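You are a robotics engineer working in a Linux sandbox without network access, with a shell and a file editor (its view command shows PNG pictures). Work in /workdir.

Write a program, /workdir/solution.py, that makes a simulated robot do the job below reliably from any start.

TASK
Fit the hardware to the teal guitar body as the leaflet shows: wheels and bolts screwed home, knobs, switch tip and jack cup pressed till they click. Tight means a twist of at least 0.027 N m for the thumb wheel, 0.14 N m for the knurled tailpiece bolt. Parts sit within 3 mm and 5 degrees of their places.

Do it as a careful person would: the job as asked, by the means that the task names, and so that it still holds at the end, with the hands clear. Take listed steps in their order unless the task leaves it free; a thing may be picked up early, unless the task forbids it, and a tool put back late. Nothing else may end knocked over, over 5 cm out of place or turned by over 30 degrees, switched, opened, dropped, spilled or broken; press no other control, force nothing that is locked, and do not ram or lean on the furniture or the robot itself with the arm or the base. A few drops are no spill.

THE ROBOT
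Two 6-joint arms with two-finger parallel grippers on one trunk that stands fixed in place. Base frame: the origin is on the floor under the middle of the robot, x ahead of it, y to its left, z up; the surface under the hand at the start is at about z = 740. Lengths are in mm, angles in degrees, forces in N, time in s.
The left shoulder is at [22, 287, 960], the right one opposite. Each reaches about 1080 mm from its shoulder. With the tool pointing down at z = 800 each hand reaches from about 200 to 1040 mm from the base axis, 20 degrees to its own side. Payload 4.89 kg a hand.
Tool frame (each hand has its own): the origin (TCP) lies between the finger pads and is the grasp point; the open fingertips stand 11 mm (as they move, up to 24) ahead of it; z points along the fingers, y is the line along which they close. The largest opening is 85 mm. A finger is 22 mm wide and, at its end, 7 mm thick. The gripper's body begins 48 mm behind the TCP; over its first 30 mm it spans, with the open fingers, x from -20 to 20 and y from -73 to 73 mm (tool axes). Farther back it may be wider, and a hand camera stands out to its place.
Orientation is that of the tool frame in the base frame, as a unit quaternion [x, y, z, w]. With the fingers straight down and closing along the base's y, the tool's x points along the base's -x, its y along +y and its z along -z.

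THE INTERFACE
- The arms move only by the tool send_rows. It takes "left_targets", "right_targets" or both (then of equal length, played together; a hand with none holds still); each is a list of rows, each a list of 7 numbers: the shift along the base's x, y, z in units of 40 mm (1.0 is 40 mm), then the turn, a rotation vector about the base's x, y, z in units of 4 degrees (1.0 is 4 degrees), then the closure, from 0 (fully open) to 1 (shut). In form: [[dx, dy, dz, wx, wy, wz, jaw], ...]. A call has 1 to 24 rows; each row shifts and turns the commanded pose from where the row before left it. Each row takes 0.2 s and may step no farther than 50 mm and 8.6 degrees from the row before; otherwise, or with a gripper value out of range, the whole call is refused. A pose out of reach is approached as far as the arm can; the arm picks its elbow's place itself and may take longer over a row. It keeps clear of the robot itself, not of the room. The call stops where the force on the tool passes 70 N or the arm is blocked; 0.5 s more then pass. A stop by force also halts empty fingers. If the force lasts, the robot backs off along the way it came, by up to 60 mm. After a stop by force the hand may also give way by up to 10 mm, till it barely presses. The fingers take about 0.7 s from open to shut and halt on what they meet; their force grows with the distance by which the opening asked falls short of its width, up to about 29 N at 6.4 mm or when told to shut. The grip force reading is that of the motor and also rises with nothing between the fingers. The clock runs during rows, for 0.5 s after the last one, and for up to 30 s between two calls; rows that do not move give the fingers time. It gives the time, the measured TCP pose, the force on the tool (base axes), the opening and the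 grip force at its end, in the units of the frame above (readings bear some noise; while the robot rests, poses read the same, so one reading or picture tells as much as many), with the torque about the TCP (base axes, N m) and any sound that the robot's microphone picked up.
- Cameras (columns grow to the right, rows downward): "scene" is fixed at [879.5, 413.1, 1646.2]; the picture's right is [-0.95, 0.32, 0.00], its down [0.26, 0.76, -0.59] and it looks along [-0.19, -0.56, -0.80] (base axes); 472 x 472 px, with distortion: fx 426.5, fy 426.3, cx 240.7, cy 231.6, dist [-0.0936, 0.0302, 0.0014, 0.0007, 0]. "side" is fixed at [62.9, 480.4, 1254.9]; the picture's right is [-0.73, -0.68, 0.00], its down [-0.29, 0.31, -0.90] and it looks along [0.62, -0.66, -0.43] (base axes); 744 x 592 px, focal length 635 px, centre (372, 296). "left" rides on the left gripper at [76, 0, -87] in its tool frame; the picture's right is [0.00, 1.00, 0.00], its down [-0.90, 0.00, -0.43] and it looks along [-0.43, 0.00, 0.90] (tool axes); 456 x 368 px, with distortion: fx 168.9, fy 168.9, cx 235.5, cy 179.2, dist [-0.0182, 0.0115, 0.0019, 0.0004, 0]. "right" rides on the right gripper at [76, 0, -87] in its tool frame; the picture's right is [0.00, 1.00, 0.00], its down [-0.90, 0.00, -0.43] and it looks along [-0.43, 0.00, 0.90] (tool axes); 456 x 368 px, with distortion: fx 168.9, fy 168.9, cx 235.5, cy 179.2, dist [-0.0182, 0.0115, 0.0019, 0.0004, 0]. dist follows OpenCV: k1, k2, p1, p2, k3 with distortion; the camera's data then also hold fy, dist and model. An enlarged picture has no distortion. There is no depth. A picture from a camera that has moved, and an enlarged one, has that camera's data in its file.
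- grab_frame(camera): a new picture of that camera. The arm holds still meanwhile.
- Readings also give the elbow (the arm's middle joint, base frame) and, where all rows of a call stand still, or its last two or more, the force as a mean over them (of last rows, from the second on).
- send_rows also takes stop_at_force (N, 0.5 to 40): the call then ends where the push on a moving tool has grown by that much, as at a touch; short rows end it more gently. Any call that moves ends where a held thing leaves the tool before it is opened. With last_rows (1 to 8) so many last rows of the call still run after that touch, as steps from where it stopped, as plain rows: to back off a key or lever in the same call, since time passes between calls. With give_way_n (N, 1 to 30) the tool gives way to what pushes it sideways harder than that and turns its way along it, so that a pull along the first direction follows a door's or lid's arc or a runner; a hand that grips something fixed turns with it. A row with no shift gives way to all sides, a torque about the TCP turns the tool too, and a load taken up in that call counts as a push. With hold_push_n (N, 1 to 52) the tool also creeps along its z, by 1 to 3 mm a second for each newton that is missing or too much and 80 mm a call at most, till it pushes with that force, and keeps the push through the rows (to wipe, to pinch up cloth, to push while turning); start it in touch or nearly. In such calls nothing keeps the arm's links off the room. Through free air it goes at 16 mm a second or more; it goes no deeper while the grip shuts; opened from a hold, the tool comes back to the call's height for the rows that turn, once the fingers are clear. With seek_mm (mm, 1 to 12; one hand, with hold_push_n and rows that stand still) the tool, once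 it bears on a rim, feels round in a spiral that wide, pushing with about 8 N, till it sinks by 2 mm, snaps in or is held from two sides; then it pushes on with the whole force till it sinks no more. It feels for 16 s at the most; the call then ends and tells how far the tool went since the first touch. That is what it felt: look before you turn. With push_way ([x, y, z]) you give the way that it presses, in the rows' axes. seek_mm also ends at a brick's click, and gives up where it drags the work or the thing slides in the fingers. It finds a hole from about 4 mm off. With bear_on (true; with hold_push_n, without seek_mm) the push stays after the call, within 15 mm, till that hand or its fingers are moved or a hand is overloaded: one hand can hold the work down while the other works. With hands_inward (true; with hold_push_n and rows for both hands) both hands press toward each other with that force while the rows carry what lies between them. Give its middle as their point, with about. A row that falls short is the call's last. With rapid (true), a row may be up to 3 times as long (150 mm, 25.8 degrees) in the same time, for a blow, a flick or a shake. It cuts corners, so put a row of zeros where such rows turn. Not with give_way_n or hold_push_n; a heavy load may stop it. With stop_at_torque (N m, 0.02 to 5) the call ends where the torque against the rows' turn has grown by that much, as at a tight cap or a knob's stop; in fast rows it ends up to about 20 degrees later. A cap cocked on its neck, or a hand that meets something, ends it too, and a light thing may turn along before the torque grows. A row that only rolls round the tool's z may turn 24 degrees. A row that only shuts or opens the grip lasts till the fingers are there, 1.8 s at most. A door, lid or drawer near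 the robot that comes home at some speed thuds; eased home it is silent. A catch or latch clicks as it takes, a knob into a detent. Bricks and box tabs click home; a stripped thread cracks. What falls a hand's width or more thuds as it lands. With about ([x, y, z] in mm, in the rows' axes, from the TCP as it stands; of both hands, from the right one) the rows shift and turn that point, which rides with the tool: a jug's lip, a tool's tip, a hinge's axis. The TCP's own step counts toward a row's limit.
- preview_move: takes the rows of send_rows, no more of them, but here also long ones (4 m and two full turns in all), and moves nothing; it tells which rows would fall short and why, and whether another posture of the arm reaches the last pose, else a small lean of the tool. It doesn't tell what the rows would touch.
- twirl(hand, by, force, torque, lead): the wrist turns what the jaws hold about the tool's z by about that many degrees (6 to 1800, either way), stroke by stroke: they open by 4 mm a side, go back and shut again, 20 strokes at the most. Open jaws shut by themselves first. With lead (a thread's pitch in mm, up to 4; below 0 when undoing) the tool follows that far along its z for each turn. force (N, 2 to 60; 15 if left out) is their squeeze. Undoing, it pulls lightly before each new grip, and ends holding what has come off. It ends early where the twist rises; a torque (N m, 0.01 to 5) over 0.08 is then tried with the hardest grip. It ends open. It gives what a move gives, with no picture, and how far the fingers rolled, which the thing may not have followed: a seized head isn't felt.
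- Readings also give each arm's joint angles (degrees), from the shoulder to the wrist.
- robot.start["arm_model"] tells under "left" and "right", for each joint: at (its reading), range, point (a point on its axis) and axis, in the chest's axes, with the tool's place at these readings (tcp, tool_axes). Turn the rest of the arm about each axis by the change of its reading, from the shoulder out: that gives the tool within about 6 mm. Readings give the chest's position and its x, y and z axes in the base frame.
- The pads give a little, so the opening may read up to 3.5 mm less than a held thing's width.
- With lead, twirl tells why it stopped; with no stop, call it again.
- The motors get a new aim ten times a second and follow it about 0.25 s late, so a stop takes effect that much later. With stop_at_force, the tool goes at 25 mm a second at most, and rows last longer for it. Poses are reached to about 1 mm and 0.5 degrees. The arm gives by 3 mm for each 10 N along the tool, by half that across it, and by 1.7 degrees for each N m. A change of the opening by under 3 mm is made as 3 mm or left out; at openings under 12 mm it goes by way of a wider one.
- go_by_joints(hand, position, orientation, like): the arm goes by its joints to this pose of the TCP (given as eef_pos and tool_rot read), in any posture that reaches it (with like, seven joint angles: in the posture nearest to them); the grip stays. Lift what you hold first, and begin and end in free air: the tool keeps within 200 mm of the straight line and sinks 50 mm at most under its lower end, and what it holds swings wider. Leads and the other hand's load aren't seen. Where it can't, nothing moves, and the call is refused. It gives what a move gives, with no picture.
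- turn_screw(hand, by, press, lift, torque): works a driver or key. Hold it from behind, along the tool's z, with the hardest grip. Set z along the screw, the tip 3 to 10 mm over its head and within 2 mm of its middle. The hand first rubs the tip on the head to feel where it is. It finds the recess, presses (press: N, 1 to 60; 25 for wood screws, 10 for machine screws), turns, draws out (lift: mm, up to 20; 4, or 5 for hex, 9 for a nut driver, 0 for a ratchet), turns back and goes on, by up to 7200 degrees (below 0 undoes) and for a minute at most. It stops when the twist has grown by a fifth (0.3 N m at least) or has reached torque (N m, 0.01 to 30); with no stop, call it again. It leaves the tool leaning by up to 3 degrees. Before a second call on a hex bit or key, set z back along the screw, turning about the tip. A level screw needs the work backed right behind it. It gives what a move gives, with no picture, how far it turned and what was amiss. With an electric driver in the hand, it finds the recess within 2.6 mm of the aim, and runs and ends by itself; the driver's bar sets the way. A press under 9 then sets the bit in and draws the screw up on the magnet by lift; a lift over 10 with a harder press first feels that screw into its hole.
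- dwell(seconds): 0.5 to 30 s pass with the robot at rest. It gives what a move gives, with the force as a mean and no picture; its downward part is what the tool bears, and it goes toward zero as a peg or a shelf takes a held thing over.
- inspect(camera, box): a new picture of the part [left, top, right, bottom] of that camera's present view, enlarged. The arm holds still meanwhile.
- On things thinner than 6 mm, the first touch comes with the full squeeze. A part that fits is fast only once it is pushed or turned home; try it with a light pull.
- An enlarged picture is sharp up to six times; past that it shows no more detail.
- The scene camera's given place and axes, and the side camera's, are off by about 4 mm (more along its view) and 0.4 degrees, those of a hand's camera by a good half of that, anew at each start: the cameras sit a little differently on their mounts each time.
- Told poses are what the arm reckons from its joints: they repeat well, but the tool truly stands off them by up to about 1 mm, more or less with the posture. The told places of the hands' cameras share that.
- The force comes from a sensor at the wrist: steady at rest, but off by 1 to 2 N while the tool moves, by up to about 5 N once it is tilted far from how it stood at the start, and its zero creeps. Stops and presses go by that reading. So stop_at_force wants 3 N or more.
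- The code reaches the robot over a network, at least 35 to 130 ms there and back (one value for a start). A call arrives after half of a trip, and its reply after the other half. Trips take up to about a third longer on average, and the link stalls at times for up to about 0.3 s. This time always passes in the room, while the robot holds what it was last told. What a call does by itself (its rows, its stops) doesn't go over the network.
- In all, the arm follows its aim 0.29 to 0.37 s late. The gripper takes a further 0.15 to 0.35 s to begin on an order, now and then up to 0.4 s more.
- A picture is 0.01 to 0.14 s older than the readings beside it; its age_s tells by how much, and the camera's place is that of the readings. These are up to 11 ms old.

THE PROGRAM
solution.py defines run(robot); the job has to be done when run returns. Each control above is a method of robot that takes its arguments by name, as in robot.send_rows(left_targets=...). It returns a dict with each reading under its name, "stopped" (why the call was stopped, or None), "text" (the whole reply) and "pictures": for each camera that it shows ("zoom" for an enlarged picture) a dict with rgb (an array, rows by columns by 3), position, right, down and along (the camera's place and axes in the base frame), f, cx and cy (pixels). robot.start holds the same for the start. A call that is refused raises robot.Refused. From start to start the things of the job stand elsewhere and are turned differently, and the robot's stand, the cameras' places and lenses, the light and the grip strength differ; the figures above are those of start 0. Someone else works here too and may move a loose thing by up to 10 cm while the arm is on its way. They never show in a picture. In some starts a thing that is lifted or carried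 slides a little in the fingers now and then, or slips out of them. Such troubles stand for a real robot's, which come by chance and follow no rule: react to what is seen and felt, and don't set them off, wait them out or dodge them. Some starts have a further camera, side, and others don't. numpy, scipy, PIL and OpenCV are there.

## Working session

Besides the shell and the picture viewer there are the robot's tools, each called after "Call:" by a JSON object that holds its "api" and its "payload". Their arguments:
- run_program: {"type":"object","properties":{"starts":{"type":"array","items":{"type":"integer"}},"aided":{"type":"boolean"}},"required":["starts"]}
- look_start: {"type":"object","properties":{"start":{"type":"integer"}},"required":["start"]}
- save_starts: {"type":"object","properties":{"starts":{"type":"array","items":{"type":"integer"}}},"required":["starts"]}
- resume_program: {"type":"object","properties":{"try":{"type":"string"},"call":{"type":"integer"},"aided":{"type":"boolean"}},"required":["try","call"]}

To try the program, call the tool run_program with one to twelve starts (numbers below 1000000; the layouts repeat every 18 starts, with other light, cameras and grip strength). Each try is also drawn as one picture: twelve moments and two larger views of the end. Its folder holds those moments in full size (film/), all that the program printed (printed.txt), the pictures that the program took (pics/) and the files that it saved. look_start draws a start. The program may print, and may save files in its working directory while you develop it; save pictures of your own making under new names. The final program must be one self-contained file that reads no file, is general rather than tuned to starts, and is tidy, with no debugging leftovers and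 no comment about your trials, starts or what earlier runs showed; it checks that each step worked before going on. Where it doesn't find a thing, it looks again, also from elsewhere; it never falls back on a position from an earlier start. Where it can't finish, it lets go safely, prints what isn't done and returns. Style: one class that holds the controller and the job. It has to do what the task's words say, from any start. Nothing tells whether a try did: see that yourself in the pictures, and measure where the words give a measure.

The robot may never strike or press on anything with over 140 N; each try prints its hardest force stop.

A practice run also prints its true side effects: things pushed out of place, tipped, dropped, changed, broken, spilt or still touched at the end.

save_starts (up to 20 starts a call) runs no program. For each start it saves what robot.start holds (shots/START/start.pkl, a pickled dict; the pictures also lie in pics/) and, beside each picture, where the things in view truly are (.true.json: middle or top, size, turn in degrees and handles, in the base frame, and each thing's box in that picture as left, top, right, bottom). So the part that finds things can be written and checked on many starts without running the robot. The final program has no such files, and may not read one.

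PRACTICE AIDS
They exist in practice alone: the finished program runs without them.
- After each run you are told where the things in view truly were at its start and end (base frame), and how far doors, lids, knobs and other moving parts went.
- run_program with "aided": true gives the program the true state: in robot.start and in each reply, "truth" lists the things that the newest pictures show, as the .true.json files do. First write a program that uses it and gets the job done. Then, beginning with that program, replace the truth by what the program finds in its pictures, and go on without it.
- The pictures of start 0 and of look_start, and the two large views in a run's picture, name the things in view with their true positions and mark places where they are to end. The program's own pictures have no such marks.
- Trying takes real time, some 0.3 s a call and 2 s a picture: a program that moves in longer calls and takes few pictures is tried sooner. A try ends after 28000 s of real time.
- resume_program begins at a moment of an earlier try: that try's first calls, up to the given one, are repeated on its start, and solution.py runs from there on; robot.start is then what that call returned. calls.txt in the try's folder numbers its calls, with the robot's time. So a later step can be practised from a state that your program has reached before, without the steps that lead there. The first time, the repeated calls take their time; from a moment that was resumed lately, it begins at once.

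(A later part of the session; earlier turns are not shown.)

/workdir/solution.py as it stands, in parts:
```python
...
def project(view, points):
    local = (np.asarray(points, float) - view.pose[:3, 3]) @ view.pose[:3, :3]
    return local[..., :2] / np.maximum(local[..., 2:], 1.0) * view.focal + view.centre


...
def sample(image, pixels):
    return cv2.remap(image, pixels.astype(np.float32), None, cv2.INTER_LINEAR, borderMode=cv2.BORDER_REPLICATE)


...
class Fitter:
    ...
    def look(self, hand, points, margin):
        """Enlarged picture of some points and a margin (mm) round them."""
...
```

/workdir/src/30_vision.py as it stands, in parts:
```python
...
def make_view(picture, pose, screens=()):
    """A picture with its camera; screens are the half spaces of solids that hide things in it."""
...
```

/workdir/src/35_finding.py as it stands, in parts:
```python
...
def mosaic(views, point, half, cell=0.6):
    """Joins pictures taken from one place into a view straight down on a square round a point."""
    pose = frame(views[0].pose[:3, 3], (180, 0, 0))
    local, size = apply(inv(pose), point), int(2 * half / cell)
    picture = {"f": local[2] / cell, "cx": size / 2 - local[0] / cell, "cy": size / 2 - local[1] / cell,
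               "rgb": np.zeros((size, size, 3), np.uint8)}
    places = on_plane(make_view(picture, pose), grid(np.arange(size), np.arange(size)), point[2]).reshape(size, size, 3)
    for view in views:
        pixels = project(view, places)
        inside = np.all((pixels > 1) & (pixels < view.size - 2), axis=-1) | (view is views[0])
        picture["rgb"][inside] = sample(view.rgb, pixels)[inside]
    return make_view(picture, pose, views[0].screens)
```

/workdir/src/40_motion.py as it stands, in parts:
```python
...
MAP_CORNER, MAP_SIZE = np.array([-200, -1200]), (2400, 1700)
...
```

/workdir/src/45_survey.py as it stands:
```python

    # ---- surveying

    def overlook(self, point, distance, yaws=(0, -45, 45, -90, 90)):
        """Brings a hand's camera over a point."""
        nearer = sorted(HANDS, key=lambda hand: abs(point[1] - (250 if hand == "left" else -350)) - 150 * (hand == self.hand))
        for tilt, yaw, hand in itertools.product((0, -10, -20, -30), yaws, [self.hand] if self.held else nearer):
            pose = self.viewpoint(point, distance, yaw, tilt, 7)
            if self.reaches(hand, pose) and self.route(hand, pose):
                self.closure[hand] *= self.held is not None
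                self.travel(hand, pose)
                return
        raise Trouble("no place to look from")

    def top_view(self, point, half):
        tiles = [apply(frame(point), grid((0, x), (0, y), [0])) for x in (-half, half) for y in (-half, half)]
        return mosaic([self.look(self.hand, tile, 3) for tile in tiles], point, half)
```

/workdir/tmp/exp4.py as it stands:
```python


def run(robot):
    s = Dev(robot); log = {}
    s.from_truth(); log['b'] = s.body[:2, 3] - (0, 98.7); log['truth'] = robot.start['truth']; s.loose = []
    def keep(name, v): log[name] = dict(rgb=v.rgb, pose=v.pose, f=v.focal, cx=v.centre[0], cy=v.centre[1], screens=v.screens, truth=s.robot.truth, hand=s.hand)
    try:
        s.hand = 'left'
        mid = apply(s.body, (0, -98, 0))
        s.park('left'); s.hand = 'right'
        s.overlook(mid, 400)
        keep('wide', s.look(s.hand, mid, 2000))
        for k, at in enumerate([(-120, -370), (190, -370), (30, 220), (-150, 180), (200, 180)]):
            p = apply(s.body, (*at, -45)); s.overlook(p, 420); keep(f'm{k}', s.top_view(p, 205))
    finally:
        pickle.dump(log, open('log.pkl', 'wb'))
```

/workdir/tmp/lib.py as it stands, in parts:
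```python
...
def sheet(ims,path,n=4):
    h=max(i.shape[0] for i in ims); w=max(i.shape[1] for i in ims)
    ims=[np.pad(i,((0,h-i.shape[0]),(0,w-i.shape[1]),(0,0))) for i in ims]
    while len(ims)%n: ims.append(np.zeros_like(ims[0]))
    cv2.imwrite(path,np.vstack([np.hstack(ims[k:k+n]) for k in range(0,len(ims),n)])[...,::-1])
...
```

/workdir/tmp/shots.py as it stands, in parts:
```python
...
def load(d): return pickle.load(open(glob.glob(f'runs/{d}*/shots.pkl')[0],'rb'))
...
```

```bash
cd /workdir; cat runs/013*/log.txt | cut -c1-200
```

```text
  #1 t3/2 l 9  [479.8, 419.5, 1000.5] [0.1, -0.1, -0.1] F[0.7, -0.2, -0.3] Tz0.01 w85.2 g0.1 
  #2 t5/2 r 9  [735.6, -171.8, 1095.1] [-0.0, 0.1, -0.1] F[0.3, 0.3, 0.0] Tz0.0 w85.2 g0.1 
  #4 t8/2 r 10  [566.0, -419.9, 1069.9] [-45.0, -9.8, 0.1] F[0.5, 0.9, -0.3] Tz-0.03 w85.2 g0.0 
  #9 t12/3 r 10  [875.9, -419.6, 1069.6] [-44.8, -10.2, -0.0] F[-0.1, 0.4, 0.6] Tz-0.02 w85.2 g0.0 
  #14 t16/3 r 14  [399.7, -357.5, 1000.2] [0.1, -0.3, 0.1] F[0.2, -0.2, 0.0] Tz0.0 w85.2 g0.1 
  #15 t20/3 l 13  [763.8, 145.9, 1070.5] [0.1, 0.0, 0.0] F[0.2, 0.8, -0.2] Tz-0.01 w85.2 g0.1 
  #20 t22/2 l 7  [584.1, 106.3, 1070.0] [0.1, -0.1, -0.0] F[0.4, 0.6, -0.4] Tz0.01 w85.2 g0.0 
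  #25 t26/2 l 10  [876.4, 106.2, 1069.5] [0.1, -9.8, -0.2] F[0.7, 1.4, -0.6] Tz-0.04 w85.2 g0.1 
```

```bash
cd /workdir && cat >> tmp/lib.py <<'E'
TABLE=740.;MAP_CORNER, MAP_SIZE = np.array([-200, -1200]), (2400, 1700)
def V(e): return make_view(e,e['pose'],e['screens'])
def surveys(pat='runs/01[3-6]*'):
    for f in sorted(glob.glob(pat+'/log.pkl')): yield int(f.split('start')[1].split('/')[0]),pickle.load(open(f,'rb'))
E
cat > tmp/v2.py <<'E'
exec(open('tmp/lib.py').read())
e=dict(surveys())[int(sys.argv[1])]
sheet([e[n]['rgb'] for n in ('wide','m0','m1','m2','m3','m4')],'tmp/a.png',3)
E
python tmp/v2.py 36; ls -la --time-style=full-iso runs/013_start36 runs/013_start36/pics | head -40
```

```text
runs/013_start36:
total 8280
drwxr-xr-x  4 agent agent    4096 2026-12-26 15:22:24.049485419 +0000 .
drwxr-xr-x 31 agent agent    4096 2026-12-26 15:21:39.461483538 +0000 ..
-rw-r--r--  1 agent agent     521 1970-01-01 00:00:00.000000000 +0000 calls.txt
drwxr-xr-x  2 agent agent    4096 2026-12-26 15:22:24.033485418 +0000 film
-rw-r--r--  1 agent agent  843519 1970-01-01 00:00:00.000000000 +0000 film.png
-rw-r--r--  1 agent agent 7555798 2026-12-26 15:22:17.453485141 +0000 log.pkl
-rw-r--r--  1 agent agent     765 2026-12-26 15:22:14.223513436 +0000 log.txt
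drwxr-xr-x  2 agent agent    4096 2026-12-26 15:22:17.156258113 +0000 pics
-rw-r--r--  1 agent agent       0 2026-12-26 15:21:40.049483563 +0000 printed.txt
-rw-r--r--  1 agent agent   53123 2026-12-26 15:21:39.470017418 +0000 solution.py

runs/013_start36/pics:
total 6300
drwxr-xr-x 2 agent agent   4096 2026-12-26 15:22:17.156258113 +0000 .
drwxr-xr-x 4 agent agent   4096 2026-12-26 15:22:24.049485419 +0000 ..
-rw-r--r-- 1 agent agent    273 1970-01-01 00:00:00.000000000 +0000 000_left.json
-rw-r--r-- 1 agent agent 251830 1970-01-01 00:00:00.000000000 +0000 000_left.png
-rw-r--r-- 1 agent agent    271 1970-01-01 00:00:00.000000000 +0000 000_right.json
-rw-r--r-- 1 agent agent 241475 1970-01-01 00:00:00.000000000 +0000 000_right.png
-rw-r--r-- 1 agent agent    274 1970-01-01 00:00:00.000000000 +0000 000_scene.json
-rw-r--r-- 1 agent agent 281773 1970-01-01 00:00:00.000000000 +0000 000_scene.png
-rw-r--r-- 1 agent agent    197 1970-01-01 00:00:00.000000000 +0000 000_side.json
-rw-r--r-- 1 agent agent 626012 1970-01-01 00:00:00.000000000 +0000 000_side.png
-rw-r--r-- 1 agent agent    194 1970-01-01 00:00:00.000000000 +0000 004_zoom.json
-rw-r--r-- 1 agent agent 254349 1970-01-01 00:00:00.000000000 +0000 004_zoom.png
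-rw-r--r-- 1 agent agent    198 1970-01-01 00:00:00.000000000 +0000 006_zoom.json
-rw-r--r-- 1 agent agent 225171 1970-01-01 00:00:00.000000000 +0000 006_zoom.png
-rw-r--r-- 1 agent agent    199 1970-01-01 00:00:00.000000000 +0000 007_zoom.json
-rw-r--r-- 1 agent agent 245421 1970-01-01 00:00:00.000000000 +0000 007_zoom.png
-rw-r--r-- 1 agent agent    199 1970-01-01 00:00:00.000000000 +0000 008_zoom.json
-rw-r--r-- 1 agent agent 228717 1970-01-01 00:00:00.000000000 +0000 008_zoom.png
-rw-r--r-- 1 agent agent    198 1970-01-01 00:00:00.000000000 +0000 009_zoom.json
-rw-r--r-- 1 agent agent 237086 1970-01-01 00:00:00.000000000 +0000 009_zoom.png
-rw-r--r-- 1 agent agent    197 1970-01-01 00:00:00.000000000 +0000 012_zoom.json
-rw-r--r-- 1 agent agent 230990 1970-01-01 00:00:00.000000000 +0000 012_zoom.png
-rw-r--r-- 1 agent agent    199 1970-01-01 00:00:00.000000000 +0000 013_zoom.json
-rw-r--r-- 1 agent agent 252099 1970-01-01 00:00:00.000000000 +0000 013_zoom.png
-rw-r--r-- 1 agent agent    199 1970-01-01 00:00:00.000000000 +0000 014_zoom.json
```

View /workdir/tmp/a.png

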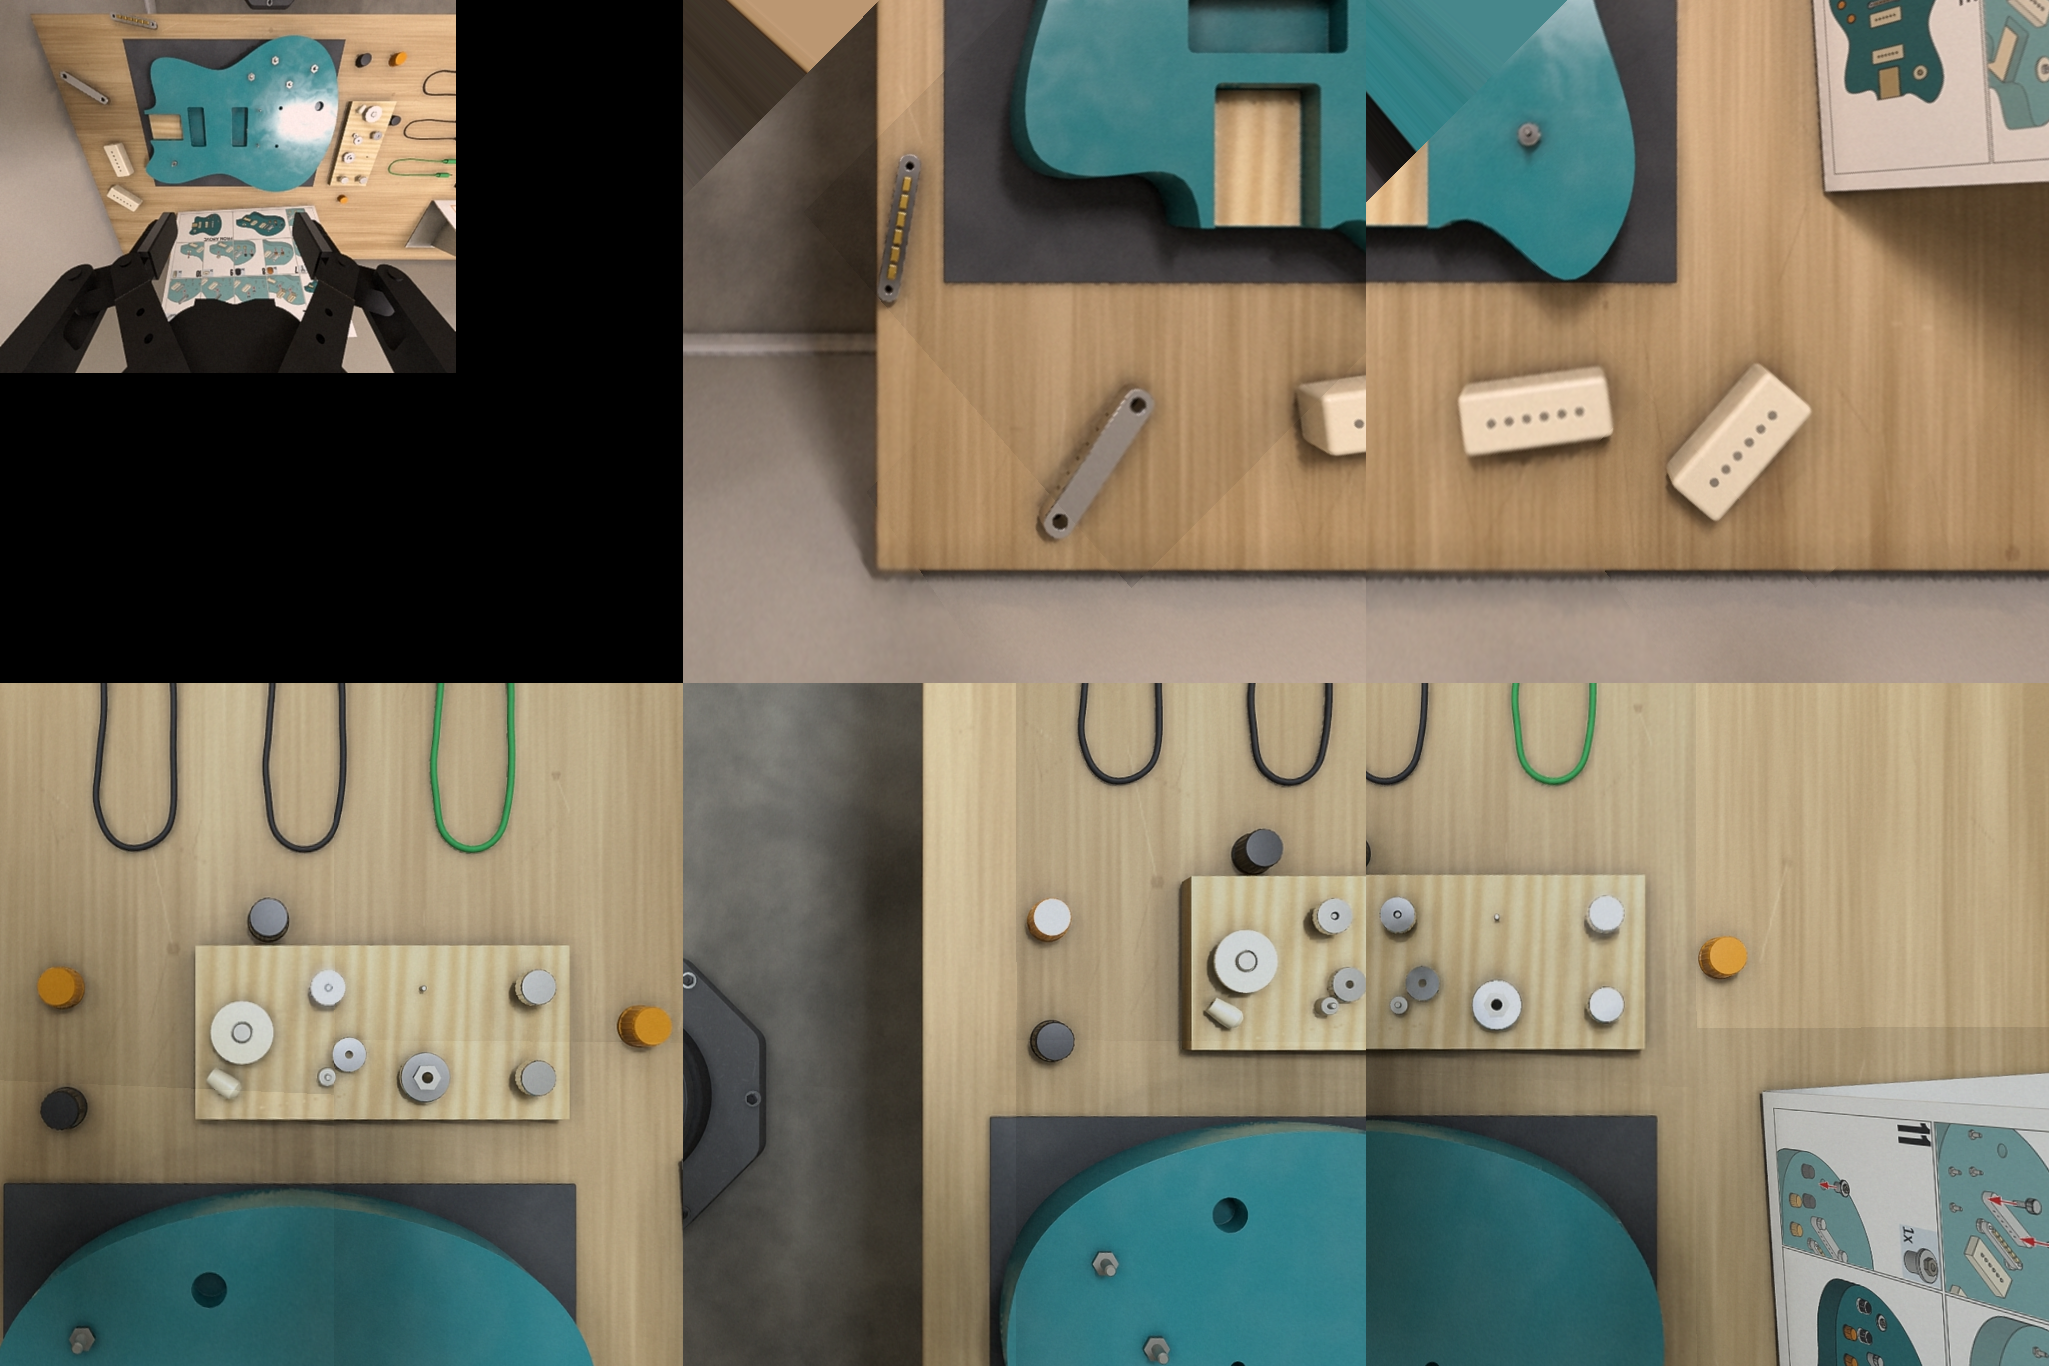

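```bash
cd /workdir && python - <<'E'
s=open('src/35_finding.py').read()
a=s.index('    for view in views:\n        pixels = project(view, places)')
s=s[:a]+'''    total, weights = 0, 0
    for view in views:
        pixels = project(view, places)
        weight = np.clip(np.minimum(pixels, view.size - 1 - pixels).min(axis=-1, keepdims=True), 0.01, 30)
        total, weights = total + weight * sample(view.rgb, pixels), weights + weight
    picture["rgb"] = np.round(total / weights).astype(np.uint8)
    return make_view(picture, pose, views[0].screens)
'''
open('src/35_finding.py','w').write(s)
s=open('src/45_survey.py').read()
s=s.replace("self.look(self.hand, tile, 3)","self.look(self.hand, tile, 6)")
open('src/45_survey.py','w').write(s)
E
cat src/*.py tmp/dev.py tmp/exp4.py > solution.py
```

```text
(no output)
```

Call:
{"api": "run_program", "payload": {"starts": [37,38,39,40,41,42,43,44,45], "aided": true}}

```text
start 37: the program ran to its end; ended at 23 s after 28 calls; force stops 0; side effects: none; picture: runs/014_start37/film.png
truly, at the start (base frame, mm): cream pickup middle [873.0, -621.0, 754.0], turned 106.0 degrees; cream pickup middle [734.0, -645.0, 754.0], turned 8.0 degrees; six-saddle bridge middle [652.0, -620.0, 746.0], turned 119.0 degrees; tailpiece middle [554.0, -608.0, 746.0], turned -44.0 degrees; cream switch ring middle [682.0, -5.0, 765.0], turned -90.0 degrees; thumb wheel middle [730.0, 20.0, 766.0], turned -90.0 degrees; knurled tailpiece bolt middle [845.0, 20.0, 758.0], turned -90.0 degrees; orange ribbed knob middle [609.0, -46.0, 748.0], turned -67.0 degrees; black ribbed knob middle [925.0, 44.0, 748.0], turned -29.0 degrees; thumb wheel middle [730.0, -30.0, 766.0], turned -90.0 degrees; knurled tailpiece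 bolt middle [845.0, -30.0, 758.0], turned -90.0 degrees; orange ribbed knob middle [592.0, 79.0, 748.0], turned -108.0 degrees; black ribbed knob middle [534.0, -53.0, 748.0], turned 16.0 degrees; cream switch tip middle [784.0, -9.0, 761.0], turned -136.0 degrees; jack cup middle [785.0, -30.0, 759.0], turned -90.0 degrees; teal guitar body middle [710.0, -323.0, 775.0], turned -90.0 degrees
truly, at the end (base frame, mm): cream pickup middle [873.0, -621.0, 754.0], turned 106.0 degrees; cream pickup middle [734.0, -645.0, 754.0], turned 8.0 degrees; six-saddle bridge middle [652.0, -620.0, 746.0], turned 119.0 degrees; tailpiece middle [554.0, -608.0, 746.0], turned -44.0 degrees; cream switch ring middle [682.0, -5.0, 765.0], turned -90.0 degrees; thumb wheel middle [730.0, 20.0, 766.0], turned -90.0 degrees; knurled tailpiece bolt middle [845.0, 20.0, 758.0], turned -90.0 degrees; orange ribbed knob middle [609.0, -46.0, 748.0], turned -67.0 degrees; black ribbed knob middle [925.0, 44.0, 748.0], turned -29.0 degrees; thumb wheel middle [730.0, -30.0, 766.0], turned -90.0 degrees; knurled tailpiece bolt middle [845.0, -30.0, 758.0], turned -90.0 degrees; orange ribbed knob middle [592.0, 79.0, 748.0], turned -108.0 degrees; black ribbed knob middle [534.0, -53.0, 748.0], turned 16.0 degrees; cream switch tip middle [784.0, -9.0, 761.0], turned -136.0 degrees; jack cup middle [785.0, -30.0, 759.0], turned -90.0 degrees; black plug middle [600.0, 259.0, 746.0], turned 129.0 degrees

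start 38: the program ran to its end; ended at 27 s after 29 calls; force stops 0; side effects: none; picture: runs/014_start38/film.png
truly, at the start (base frame, mm): cream pickup middle [970.0, -473.0, 754.0], turned 99.0 degrees; cream pickup middle [864.0, -493.0, 754.0], turned -79.0 degrees; six-saddle bridge middle [760.0, -510.0, 746.0], turned 178.0 degrees; tailpiece middle [655.0, -495.0, 746.0], turned 64.0 degrees; cream switch ring middle [732.0, 145.0, 765.0], turned -90.0 degrees; thumb wheel middle [780.0, 170.0, 766.0], turned -90.0 degrees; knurled tailpiece bolt middle [895.0, 170.0, 758.0], turned -90.0 degrees; orange ribbed knob middle [647.0, 216.0, 748.0], turned 86.0 degrees; black ribbed knob middle [583.0, 115.0, 748.0], turned 81.0 degrees; thumb wheel middle [780.0, 120.0, 766.0], turned -90.0 degrees; knurled tailpiece bolt middle [895.0, 120.0, 758.0], turned -90.0 degrees; orange ribbed knob middle [855.0, 228.0, 748.0], turned -128.0 degrees; black ribbed knob middle [566.0, -36.0, 748.0], turned 79.0 degrees; cream switch tip middle [731.0, 109.0, 761.0], turned -98.0 degrees; jack cup middle [835.0, 120.0, 759.0], turned -90.0 degrees; black lead middle [669.0, 316.0, 743.0]
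truly, at the end (base frame, mm): cream pickup middle [970.0, -473.0, 754.0], turned 99.0 degrees; cream pickup middle [864.0, -493.0, 754.0], turned -79.0 degrees; six-saddle bridge middle [760.0, -510.0, 746.0], turned 178.0 degrees; tailpiece middle [655.0, -495.0, 746.0], turned 64.0 degrees; cream switch ring middle [732.0, 145.0, 765.0], turned -90.0 degrees; thumb wheel middle [780.0, 170.0, 766.0], turned -90.0 degrees; knurled tailpiece bolt middle [895.0, 170.0, 758.0], turned -90.0 degrees; orange ribbed knob middle [647.0, 216.0, 748.0], turned 86.0 degrees; black ribbed knob middle [583.0, 115.0, 748.0], turned 81.0 degrees; thumb wheel middle [780.0, 120.0, 766.0], turned -90.0 degrees; knurled tailpiece bolt middle [895.0, 120.0, 758.0], turned -90.0 degrees; orange ribbed knob middle [855.0, 228.0, 748.0], turned -128.0 degrees; black ribbed knob middle [566.0, -36.0, 748.0], turned 79.0 degrees; cream switch tip middle [731.0, 109.0, 761.0], turned -98.0 degrees; jack cup middle [835.0, 120.0, 759.0], turned -90.0 degrees; green lead middle [869.0, 316.0, 743.0]

start 39: the program ran to its end; ended at 33 s after 30 calls; force stops 0; side effects: none; picture: runs/014_start39/film.png
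truly, at the start (base frame, mm): cream pickup middle [948.0, -608.0, 754.0], turned -87.0 degrees; cream pickup middle [840.0, -591.0, 754.0], turned 150.0 degrees; six-saddle bridge middle [730.0, -600.0, 746.0], turned -150.0 degrees; tailpiece middle [639.0, -585.0, 746.0], turned 4.0 degrees; cream switch ring middle [732.0, 45.0, 765.0], turned -90.0 degrees; thumb wheel middle [780.0, 70.0, 766.0], turned -90.0 degrees; knurled tailpiece bolt middle [895.0, 70.0, 758.0], turned -90.0 degrees; orange ribbed knob middle [620.0, 18.0, 748.0], turned -88.0 degrees; black ribbed knob middle [992.0, 94.0, 748.0], turned 118.0 degrees; thumb wheel middle [780.0, 20.0, 766.0], turned -90.0 degrees; knurled tailpiece bolt middle [895.0, 20.0, 758.0], turned -90.0 degrees; orange ribbed knob middle [630.0, 90.0, 748.0], turned 75.0 degrees; black ribbed knob middle [678.0, 2.0, 748.0], turned -142.0 degrees; cream switch tip middle [763.0, 5.0, 761.0], turned 155.0 degrees; jack cup middle [835.0, 20.0, 759.0], turned -90.0 degrees; black lead middle [669.0, 216.0, 743.0]
truly, at the end (base frame, mm): cream pickup middle [948.0, -608.0, 754.0], turned -87.0 degrees; cream pickup middle [840.0, -591.0, 754.0], turned 150.0 degrees; six-saddle bridge middle [730.0, -600.0, 746.0], turned -150.0 degrees; tailpiece middle [639.0, -585.0, 746.0], turned 4.0 degrees; cream switch ring middle [732.0, 45.0, 765.0], turned -90.0 degrees; thumb wheel middle [780.0, 70.0, 766.0], turned -90.0 degrees; knurled tailpiece bolt middle [895.0, 70.0, 758.0], turned -90.0 degrees; orange ribbed knob middle [620.0, 18.0, 748.0], turned -88.0 degrees; black ribbed knob middle [992.0, 94.0, 748.0], turned 118.0 degrees; thumb wheel middle [780.0, 20.0, 766.0], turned -90.0 degrees; knurled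 tailpiece bolt middle [895.0, 20.0, 758.0], turned -90.0 degrees; orange ribbed knob middle [630.0, 90.0, 748.0], turned 75.0 degrees; black ribbed knob middle [678.0, 2.0, 748.0], turned -142.0 degrees; cream switch tip middle [763.0, 5.0, 761.0], turned 155.0 degrees; jack cup middle [835.0, 20.0, 759.0], turned -90.0 degrees; green lead middle [869.0, 216.0, 743.0]

start 40: the program ran to its end; ended at 28 s after 29 calls; force stops 0; side effects: none; picture: runs/014_start40/film.png
truly, at the start (base frame, mm): cream pickup middle [929.0, -606.0, 754.0], turned 153.0 degrees; cream pickup middle [799.0, -593.0, 754.0], turned -7.0 degrees; six-saddle bridge middle [565.0, -589.0, 746.0], turned -120.0 degrees; tailpiece middle [679.0, -618.0, 746.0], turned -96.0 degrees; cream switch ring middle [682.0, 45.0, 765.0], turned -90.0 degrees; thumb wheel middle [730.0, 70.0, 766.0], turned -90.0 degrees; knurled tailpiece bolt middle [845.0, 70.0, 758.0], turned -90.0 degrees; orange ribbed knob middle [580.0, 122.0, 748.0], turned 134.0 degrees; black ribbed knob middle [571.0, 57.0, 748.0], turned -80.0 degrees; thumb wheel middle [730.0, 20.0, 766.0], turned -90.0 degrees; knurled tailpiece bolt middle [845.0, 20.0, 758.0], turned -90.0 degrees; orange ribbed knob middle [800.0, 136.0, 748.0], turned -98.0 degrees; black ribbed knob middle [748.0, 140.0, 748.0], turned 171.0 degrees; cream switch tip middle [670.0, 22.0, 761.0], turned -136.0 degrees; jack cup middle [785.0, 20.0, 759.0], turned -90.0 degrees; black lead middle [619.0, 216.0, 743.0]
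truly, at the end (base frame, mm): cream pickup middle [929.0, -606.0, 754.0], turned 153.0 degrees; cream pickup middle [799.0, -593.0, 754.0], turned -7.0 degrees; six-saddle bridge middle [565.0, -589.0, 746.0], turned -120.0 degrees; tailpiece middle [679.0, -618.0, 746.0], turned -96.0 degrees; cream switch ring middle [682.0, 45.0, 765.0], turned -90.0 degrees; thumb wheel middle [730.0, 70.0, 766.0], turned -90.0 degrees; knurled tailpiece bolt middle [845.0, 70.0, 758.0], turned -90.0 degrees; orange ribbed knob middle [580.0, 122.0, 748.0], turned 134.0 degrees; black ribbed knob middle [571.0, 57.0, 748.0], turned -80.0 degrees; thumb wheel middle [730.0, 20.0, 766.0], turned -90.0 degrees; knurled tailpiece bolt middle [845.0, 20.0, 758.0], turned -90.0 degrees; orange ribbed knob middle [800.0, 136.0, 748.0], turned -98.0 degrees; black ribbed knob middle [748.0, 140.0, 748.0], turned 171.0 degrees; cream switch tip middle [670.0, 22.0, 761.0], turned -136.0 degrees; jack cup middle [785.0, 20.0, 759.0], turned -90.0 degrees; green lead middle [819.0, 216.0, 743.0]

start 41: the program ran to its end; ended at 33 s after 30 calls; force stops 0; side effects: none; picture: runs/014_start41/film.png
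truly, at the start (base frame, mm): cream pickup middle [811.0, -546.0, 754.0], turned 80.0 degrees; cream pickup middle [651.0, -548.0, 754.0], turned 24.0 degrees; six-saddle bridge middle [551.0, -530.0, 746.0], turned 94.0 degrees; tailpiece middle [479.0, -594.0, 746.0], turned -53.0 degrees; cream switch ring middle [582.0, 95.0, 765.0], turned -90.0 degrees; thumb wheel middle [630.0, 120.0, 766.0], turned -90.0 degrees; knurled tailpiece bolt middle [745.0, 120.0, 758.0], turned -90.0 degrees; orange ribbed knob middle [443.0, 159.0, 748.0], turned -6.0 degrees; black ribbed knob middle [515.0, 162.0, 748.0], turned -138.0 degrees; thumb wheel middle [630.0, 70.0, 766.0], turned -90.0 degrees; knurled tailpiece bolt middle [745.0, 70.0, 758.0], turned -90.0 degrees; orange ribbed knob middle [415.0, -99.0, 748.0], turned 130.0 degrees; black ribbed knob middle [453.0, 47.0, 748.0], turned -26.0 degrees; cream switch tip middle [597.0, 51.0, 761.0], turned -57.0 degrees; jack cup middle [685.0, 70.0, 759.0], turned -90.0 degrees; teal guitar body middle [610.0, -222.0, 775.0], turned -90.0 degrees
truly, at the end (base frame, mm): cream pickup middle [811.0, -546.0, 754.0], turned 80.0 degrees; cream pickup middle [651.0, -548.0, 754.0], turned 24.0 degrees; six-saddle bridge middle [551.0, -530.0, 746.0], turned 94.0 degrees; tailpiece middle [479.0, -594.0, 746.0], turned -53.0 degrees; cream switch ring middle [582.0, 95.0, 765.0], turned -90.0 degrees; thumb wheel middle [630.0, 120.0, 766.0], turned -90.0 degrees; knurled tailpiece bolt middle [745.0, 120.0, 758.0], turned -90.0 degrees; orange ribbed knob middle [443.0, 159.0, 748.0], turned -6.0 degrees; black ribbed knob middle [515.0, 162.0, 748.0], turned -138.0 degrees; thumb wheel middle [630.0, 70.0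, 766.0], turned -90.0 degrees; knurled tailpiece bolt middle [745.0, 70.0, 758.0], turned -90.0 degrees; orange ribbed knob middle [415.0, -99.0, 748.0], turned 130.0 degrees; black ribbed knob middle [453.0, 47.0, 748.0], turned -26.0 degrees; cream switch tip middle [597.0, 51.0, 761.0], turned -57.0 degrees; jack cup middle [685.0, 70.0, 759.0], turned -90.0 degrees; teal guitar body middle [610.0, -222.0, 775.0], turned -90.0 degrees

start 42: the program ran to its end; ended at 29 s after 29 calls; force stops 0; side effects: none; picture: runs/014_start42/film.png
truly, at the start (base frame, mm): cream pickup middle [903.0, -602.0, 754.0], turned -16.0 degrees; cream pickup middle [811.0, -571.0, 754.0], turned -132.0 degrees; six-saddle bridge middle [562.0, -598.0, 746.0], turned -162.0 degrees; tailpiece middle [658.0, -570.0, 746.0], turned 129.0 degrees; cream switch ring middle [682.0, 45.0, 765.0], turned -90.0 degrees; thumb wheel middle [730.0, 70.0, 766.0], turned -90.0 degrees; knurled tailpiece bolt middle [845.0, 70.0, 758.0], turned -90.0 degrees; orange ribbed knob middle [546.0, 133.0, 748.0], turned 135.0 degrees; black ribbed knob middle [609.0, 66.0, 748.0], turned -140.0 degrees; thumb wheel middle [726.0, 34.0, 762.0], turned -96.0 degrees; knurled tailpiece bolt middle [845.0, 20.0, 758.0], turned -90.0 degrees; orange ribbed knob middle [613.0, 130.0, 748.0], turned 52.0 degrees; black ribbed knob middle [611.0, 10.0, 748.0], turned -40.0 degrees; cream switch tip middle [801.0, 89.0, 762.0], turned 85.0 degrees; jack cup middle [785.0, 20.0, 759.0], turned -90.0 degrees; black lead middle [619.0, 216.0, 743.0]
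truly, at the end (base frame, mm): cream pickup middle [903.0, -602.0, 754.0], turned -16.0 degrees; cream pickup middle [811.0, -571.0, 754.0], turned -132.0 degrees; six-saddle bridge middle [562.0, -598.0, 746.0], turned -162.0 degrees; tailpiece middle [658.0, -570.0, 746.0], turned 129.0 degrees; cream switch ring middle [682.0, 45.0, 765.0], turned -90.0 degrees; thumb wheel middle [730.0, 70.0, 766.0], turned -90.0 degrees; knurled tailpiece bolt middle [845.0, 70.0, 758.0], turned -90.0 degrees; orange ribbed knob middle [546.0, 133.0, 748.0], turned 135.0 degrees; black ribbed knob middle [609.0, 66.0, 748.0], turned -140.0 degrees; thumb wheel middle [726.0, 34.0, 762.0], turned -96.0 degrees; knurled tailpiece bolt middle [845.0, 20.0, 758.0], turned -90.0 degrees; orange ribbed knob middle [613.0, 130.0, 748.0], turned 52.0 degrees; black ribbed knob middle [611.0, 10.0, 748.0], turned -40.0 degrees; cream switch tip middle [801.0, 89.0, 762.0], turned 85.0 degrees; jack cup middle [785.0, 20.0, 759.0], turned -90.0 degrees; green lead middle [819.0, 216.0, 743.0]

start 43: the program ran to its end; ended at 23 s after 28 calls; force stops 0; side effects: none; picture: runs/014_start43/film.png
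truly, at the start (base frame, mm): cream pickup middle [946.0, -520.0, 754.0], turned -149.0 degrees; cream pickup middle [781.0, -653.0, 754.0], turned 98.0 degrees; six-saddle bridge middle [556.0, -607.0, 746.0], turned 55.0 degrees; tailpiece middle [597.0, -698.0, 746.0], turned 117.0 degrees; cream switch ring middle [682.0, -5.0, 765.0], turned -90.0 degrees; thumb wheel middle [730.0, 20.0, 766.0], turned -90.0 degrees; knurled tailpiece bolt middle [845.0, 20.0, 758.0], turned -90.0 degrees; orange ribbed knob middle [516.0, -31.0, 748.0], turned -88.0 degrees; black ribbed knob middle [887.0, 71.0, 748.0], turned 117.0 degrees; thumb wheel middle [730.0, -30.0, 766.0], turned -90.0 degrees; knurled tailpiece bolt middle [845.0, -30.0, 758.0], turned -90.0 degrees; orange ribbed knob middle [545.0, 124.0, 748.0], turned -102.0 degrees; black ribbed knob middle [604.0, 49.0, 748.0], turned 150.0 degrees; cream switch tip middle [805.0, 18.0, 761.0], turned -112.0 degrees; jack cup middle [785.0, -30.0, 759.0], turned -90.0 degrees; black lead middle [619.0, 166.0, 743.0]
truly, at the end (base frame, mm): cream pickup middle [946.0, -520.0, 754.0], turned -149.0 degrees; cream pickup middle [781.0, -653.0, 754.0], turned 98.0 degrees; six-saddle bridge middle [556.0, -607.0, 746.0], turned 55.0 degrees; tailpiece middle [597.0, -698.0, 746.0], turned 117.0 degrees; cream switch ring middle [682.0, -5.0, 765.0], turned -90.0 degrees; thumb wheel middle [730.0, 20.0, 766.0], turned -90.0 degrees; knurled tailpiece bolt middle [845.0, 20.0, 758.0], turned -90.0 degrees; orange ribbed knob middle [516.0, -31.0, 748.0], turned -88.0 degrees; black ribbed knob middle [887.0, 71.0, 748.0], turned 117.0 degrees; thumb wheel middle [730.0, -30.0, 766.0], turned -90.0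 degrees; knurled tailpiece bolt middle [845.0, -30.0, 758.0], turned -90.0 degrees; orange ribbed knob middle [545.0, 124.0, 748.0], turned -102.0 degrees; black ribbed knob middle [604.0, 49.0, 748.0], turned 150.0 degrees; cream switch tip middle [805.0, 18.0, 761.0], turned -112.0 degrees; jack cup middle [785.0, -30.0, 759.0], turned -90.0 degrees; black plug middle [600.0, 259.0, 746.0], turned 129.0 degrees

start 44: the program ran to its end; ended at 28 s after 29 calls; force stops 0; side effects: none; picture: runs/014_start44/film.png
truly, at the start (base frame, mm): cream pickup middle [782.0, -448.0, 754.0], turned -81.0 degrees; cream pickup middle [994.0, -433.0, 754.0], turned -114.0 degrees; six-saddle bridge middle [869.0, -506.0, 746.0], turned 102.0 degrees; tailpiece middle [638.0, -500.0, 746.0], turned -85.0 degrees; cream switch ring middle [732.0, 145.0, 765.0], turned -90.0 degrees; thumb wheel middle [780.0, 170.0, 766.0], turned -90.0 degrees; knurled tailpiece bolt middle [895.0, 170.0, 758.0], turned -90.0 degrees; orange ribbed knob middle [657.0, 150.0, 748.0], turned -109.0 degrees; black ribbed knob middle [816.0, 290.0, 748.0], turned -83.0 degrees; thumb wheel middle [780.0, 120.0, 766.0], turned -90.0 degrees; knurled tailpiece bolt middle [895.0, 120.0, 758.0], turned -90.0 degrees; orange ribbed knob middle [590.0, 113.0, 748.0], turned 109.0 degrees; black ribbed knob middle [907.0, 213.0, 748.0], turned 76.0 degrees; cream switch tip middle [761.0, 149.0, 761.0], turned -4.0 degrees; jack cup middle [835.0, 120.0, 759.0], turned -90.0 degrees; black lead middle [669.0, 316.0, 743.0]
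truly, at the end (base frame, mm): cream pickup middle [782.0, -448.0, 754.0], turned -81.0 degrees; cream pickup middle [994.0, -433.0, 754.0], turned -114.0 degrees; six-saddle bridge middle [869.0, -506.0, 746.0], turned 102.0 degrees; tailpiece middle [638.0, -500.0, 746.0], turned -85.0 degrees; cream switch ring middle [732.0, 145.0, 765.0], turned -90.0 degrees; thumb wheel middle [780.0, 170.0, 766.0], turned -90.0 degrees; knurled tailpiece bolt middle [895.0, 170.0, 758.0], turned -90.0 degrees; orange ribbed knob middle [657.0, 150.0, 748.0], turned -109.0 degrees; black ribbed knob middle [816.0, 290.0, 748.0], turned -83.0 degrees; thumb wheel middle [780.0, 120.0, 766.0], turned -90.0 degrees; knurled tailpiece bolt middle [895.0, 120.0, 758.0], turned -90.0 degrees; orange ribbed knob middle [590.0, 113.0, 748.0], turned 109.0 degrees; black ribbed knob middle [907.0, 213.0, 748.0], turned 76.0 degrees; cream switch tip middle [761.0, 149.0, 761.0], turned -4.0 degrees; jack cup middle [835.0, 120.0, 759.0], turned -90.0 degrees; green lead middle [869.0, 316.0, 743.0]

start 45: the program ran to its end; ended at 34 s after 30 calls; force stops 0; side effects: none; picture: runs/014_start45/film.png
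truly, at the start (base frame, mm): cream pickup middle [857.0, -498.0, 754.0], turned -90.0 degrees; cream pickup middle [853.0, -579.0, 754.0], turned 17.0 degrees; six-saddle bridge middle [607.0, -525.0, 746.0], turned -156.0 degrees; tailpiece middle [704.0, -538.0, 746.0], turned -102.0 degrees; cream switch ring middle [732.0, 95.0, 765.0], turned -90.0 degrees; thumb wheel middle [780.0, 120.0, 766.0], turned -90.0 degrees; knurled tailpiece bolt middle [895.0, 120.0, 758.0], turned -90.0 degrees; orange ribbed knob middle [656.0, 111.0, 748.0], turned -147.0 degrees; black ribbed knob middle [588.0, 236.0, 748.0], turned -121.0 degrees; thumb wheel middle [780.0, 70.0, 766.0], turned -90.0 degrees; knurled tailpiece bolt middle [895.0, 70.0, 758.0], turned -90.0 degrees; orange ribbed knob middle [608.0, 111.0, 748.0], turned -20.0 degrees; black ribbed knob middle [564.0, -35.0, 748.0], turned 134.0 degrees; cream switch tip middle [756.0, 137.0, 761.0], turned 0.0 degrees; jack cup middle [835.0, 70.0, 759.0], turned -90.0 degrees; black lead middle [669.0, 266.0, 743.0]
truly, at the end (base frame, mm): cream pickup middle [857.0, -498.0, 754.0], turned -90.0 degrees; cream pickup middle [853.0, -579.0, 754.0], turned 17.0 degrees; six-saddle bridge middle [607.0, -525.0, 746.0], turned -156.0 degrees; tailpiece middle [704.0, -538.0, 746.0], turned -102.0 degrees; cream switch ring middle [732.0, 95.0, 765.0], turned -90.0 degrees; thumb wheel middle [780.0, 120.0, 766.0], turned -90.0 degrees; knurled tailpiece bolt middle [895.0, 120.0, 758.0], turned -90.0 degrees; orange ribbed knob middle [656.0, 111.0, 748.0], turned -147.0 degrees; black ribbed knob middle [588.0, 236.0, 748.0], turned -121.0 degrees; thumb wheel middle [780.0, 70.0, 766.0], turned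 -90.0 degrees; knurled tailpiece bolt middle [895.0, 70.0, 758.0], turned -90.0 degrees; orange ribbed knob middle [608.0, 111.0, 748.0], turned -20.0 degrees; black ribbed knob middle [564.0, -35.0, 748.0], turned 134.0 degrees; cream switch tip middle [756.0, 137.0, 761.0], turned 0.0 degrees; jack cup middle [835.0, 70.0, 759.0], turned -90.0 degrees; green lead middle [869.0, 266.0, 743.0]
```

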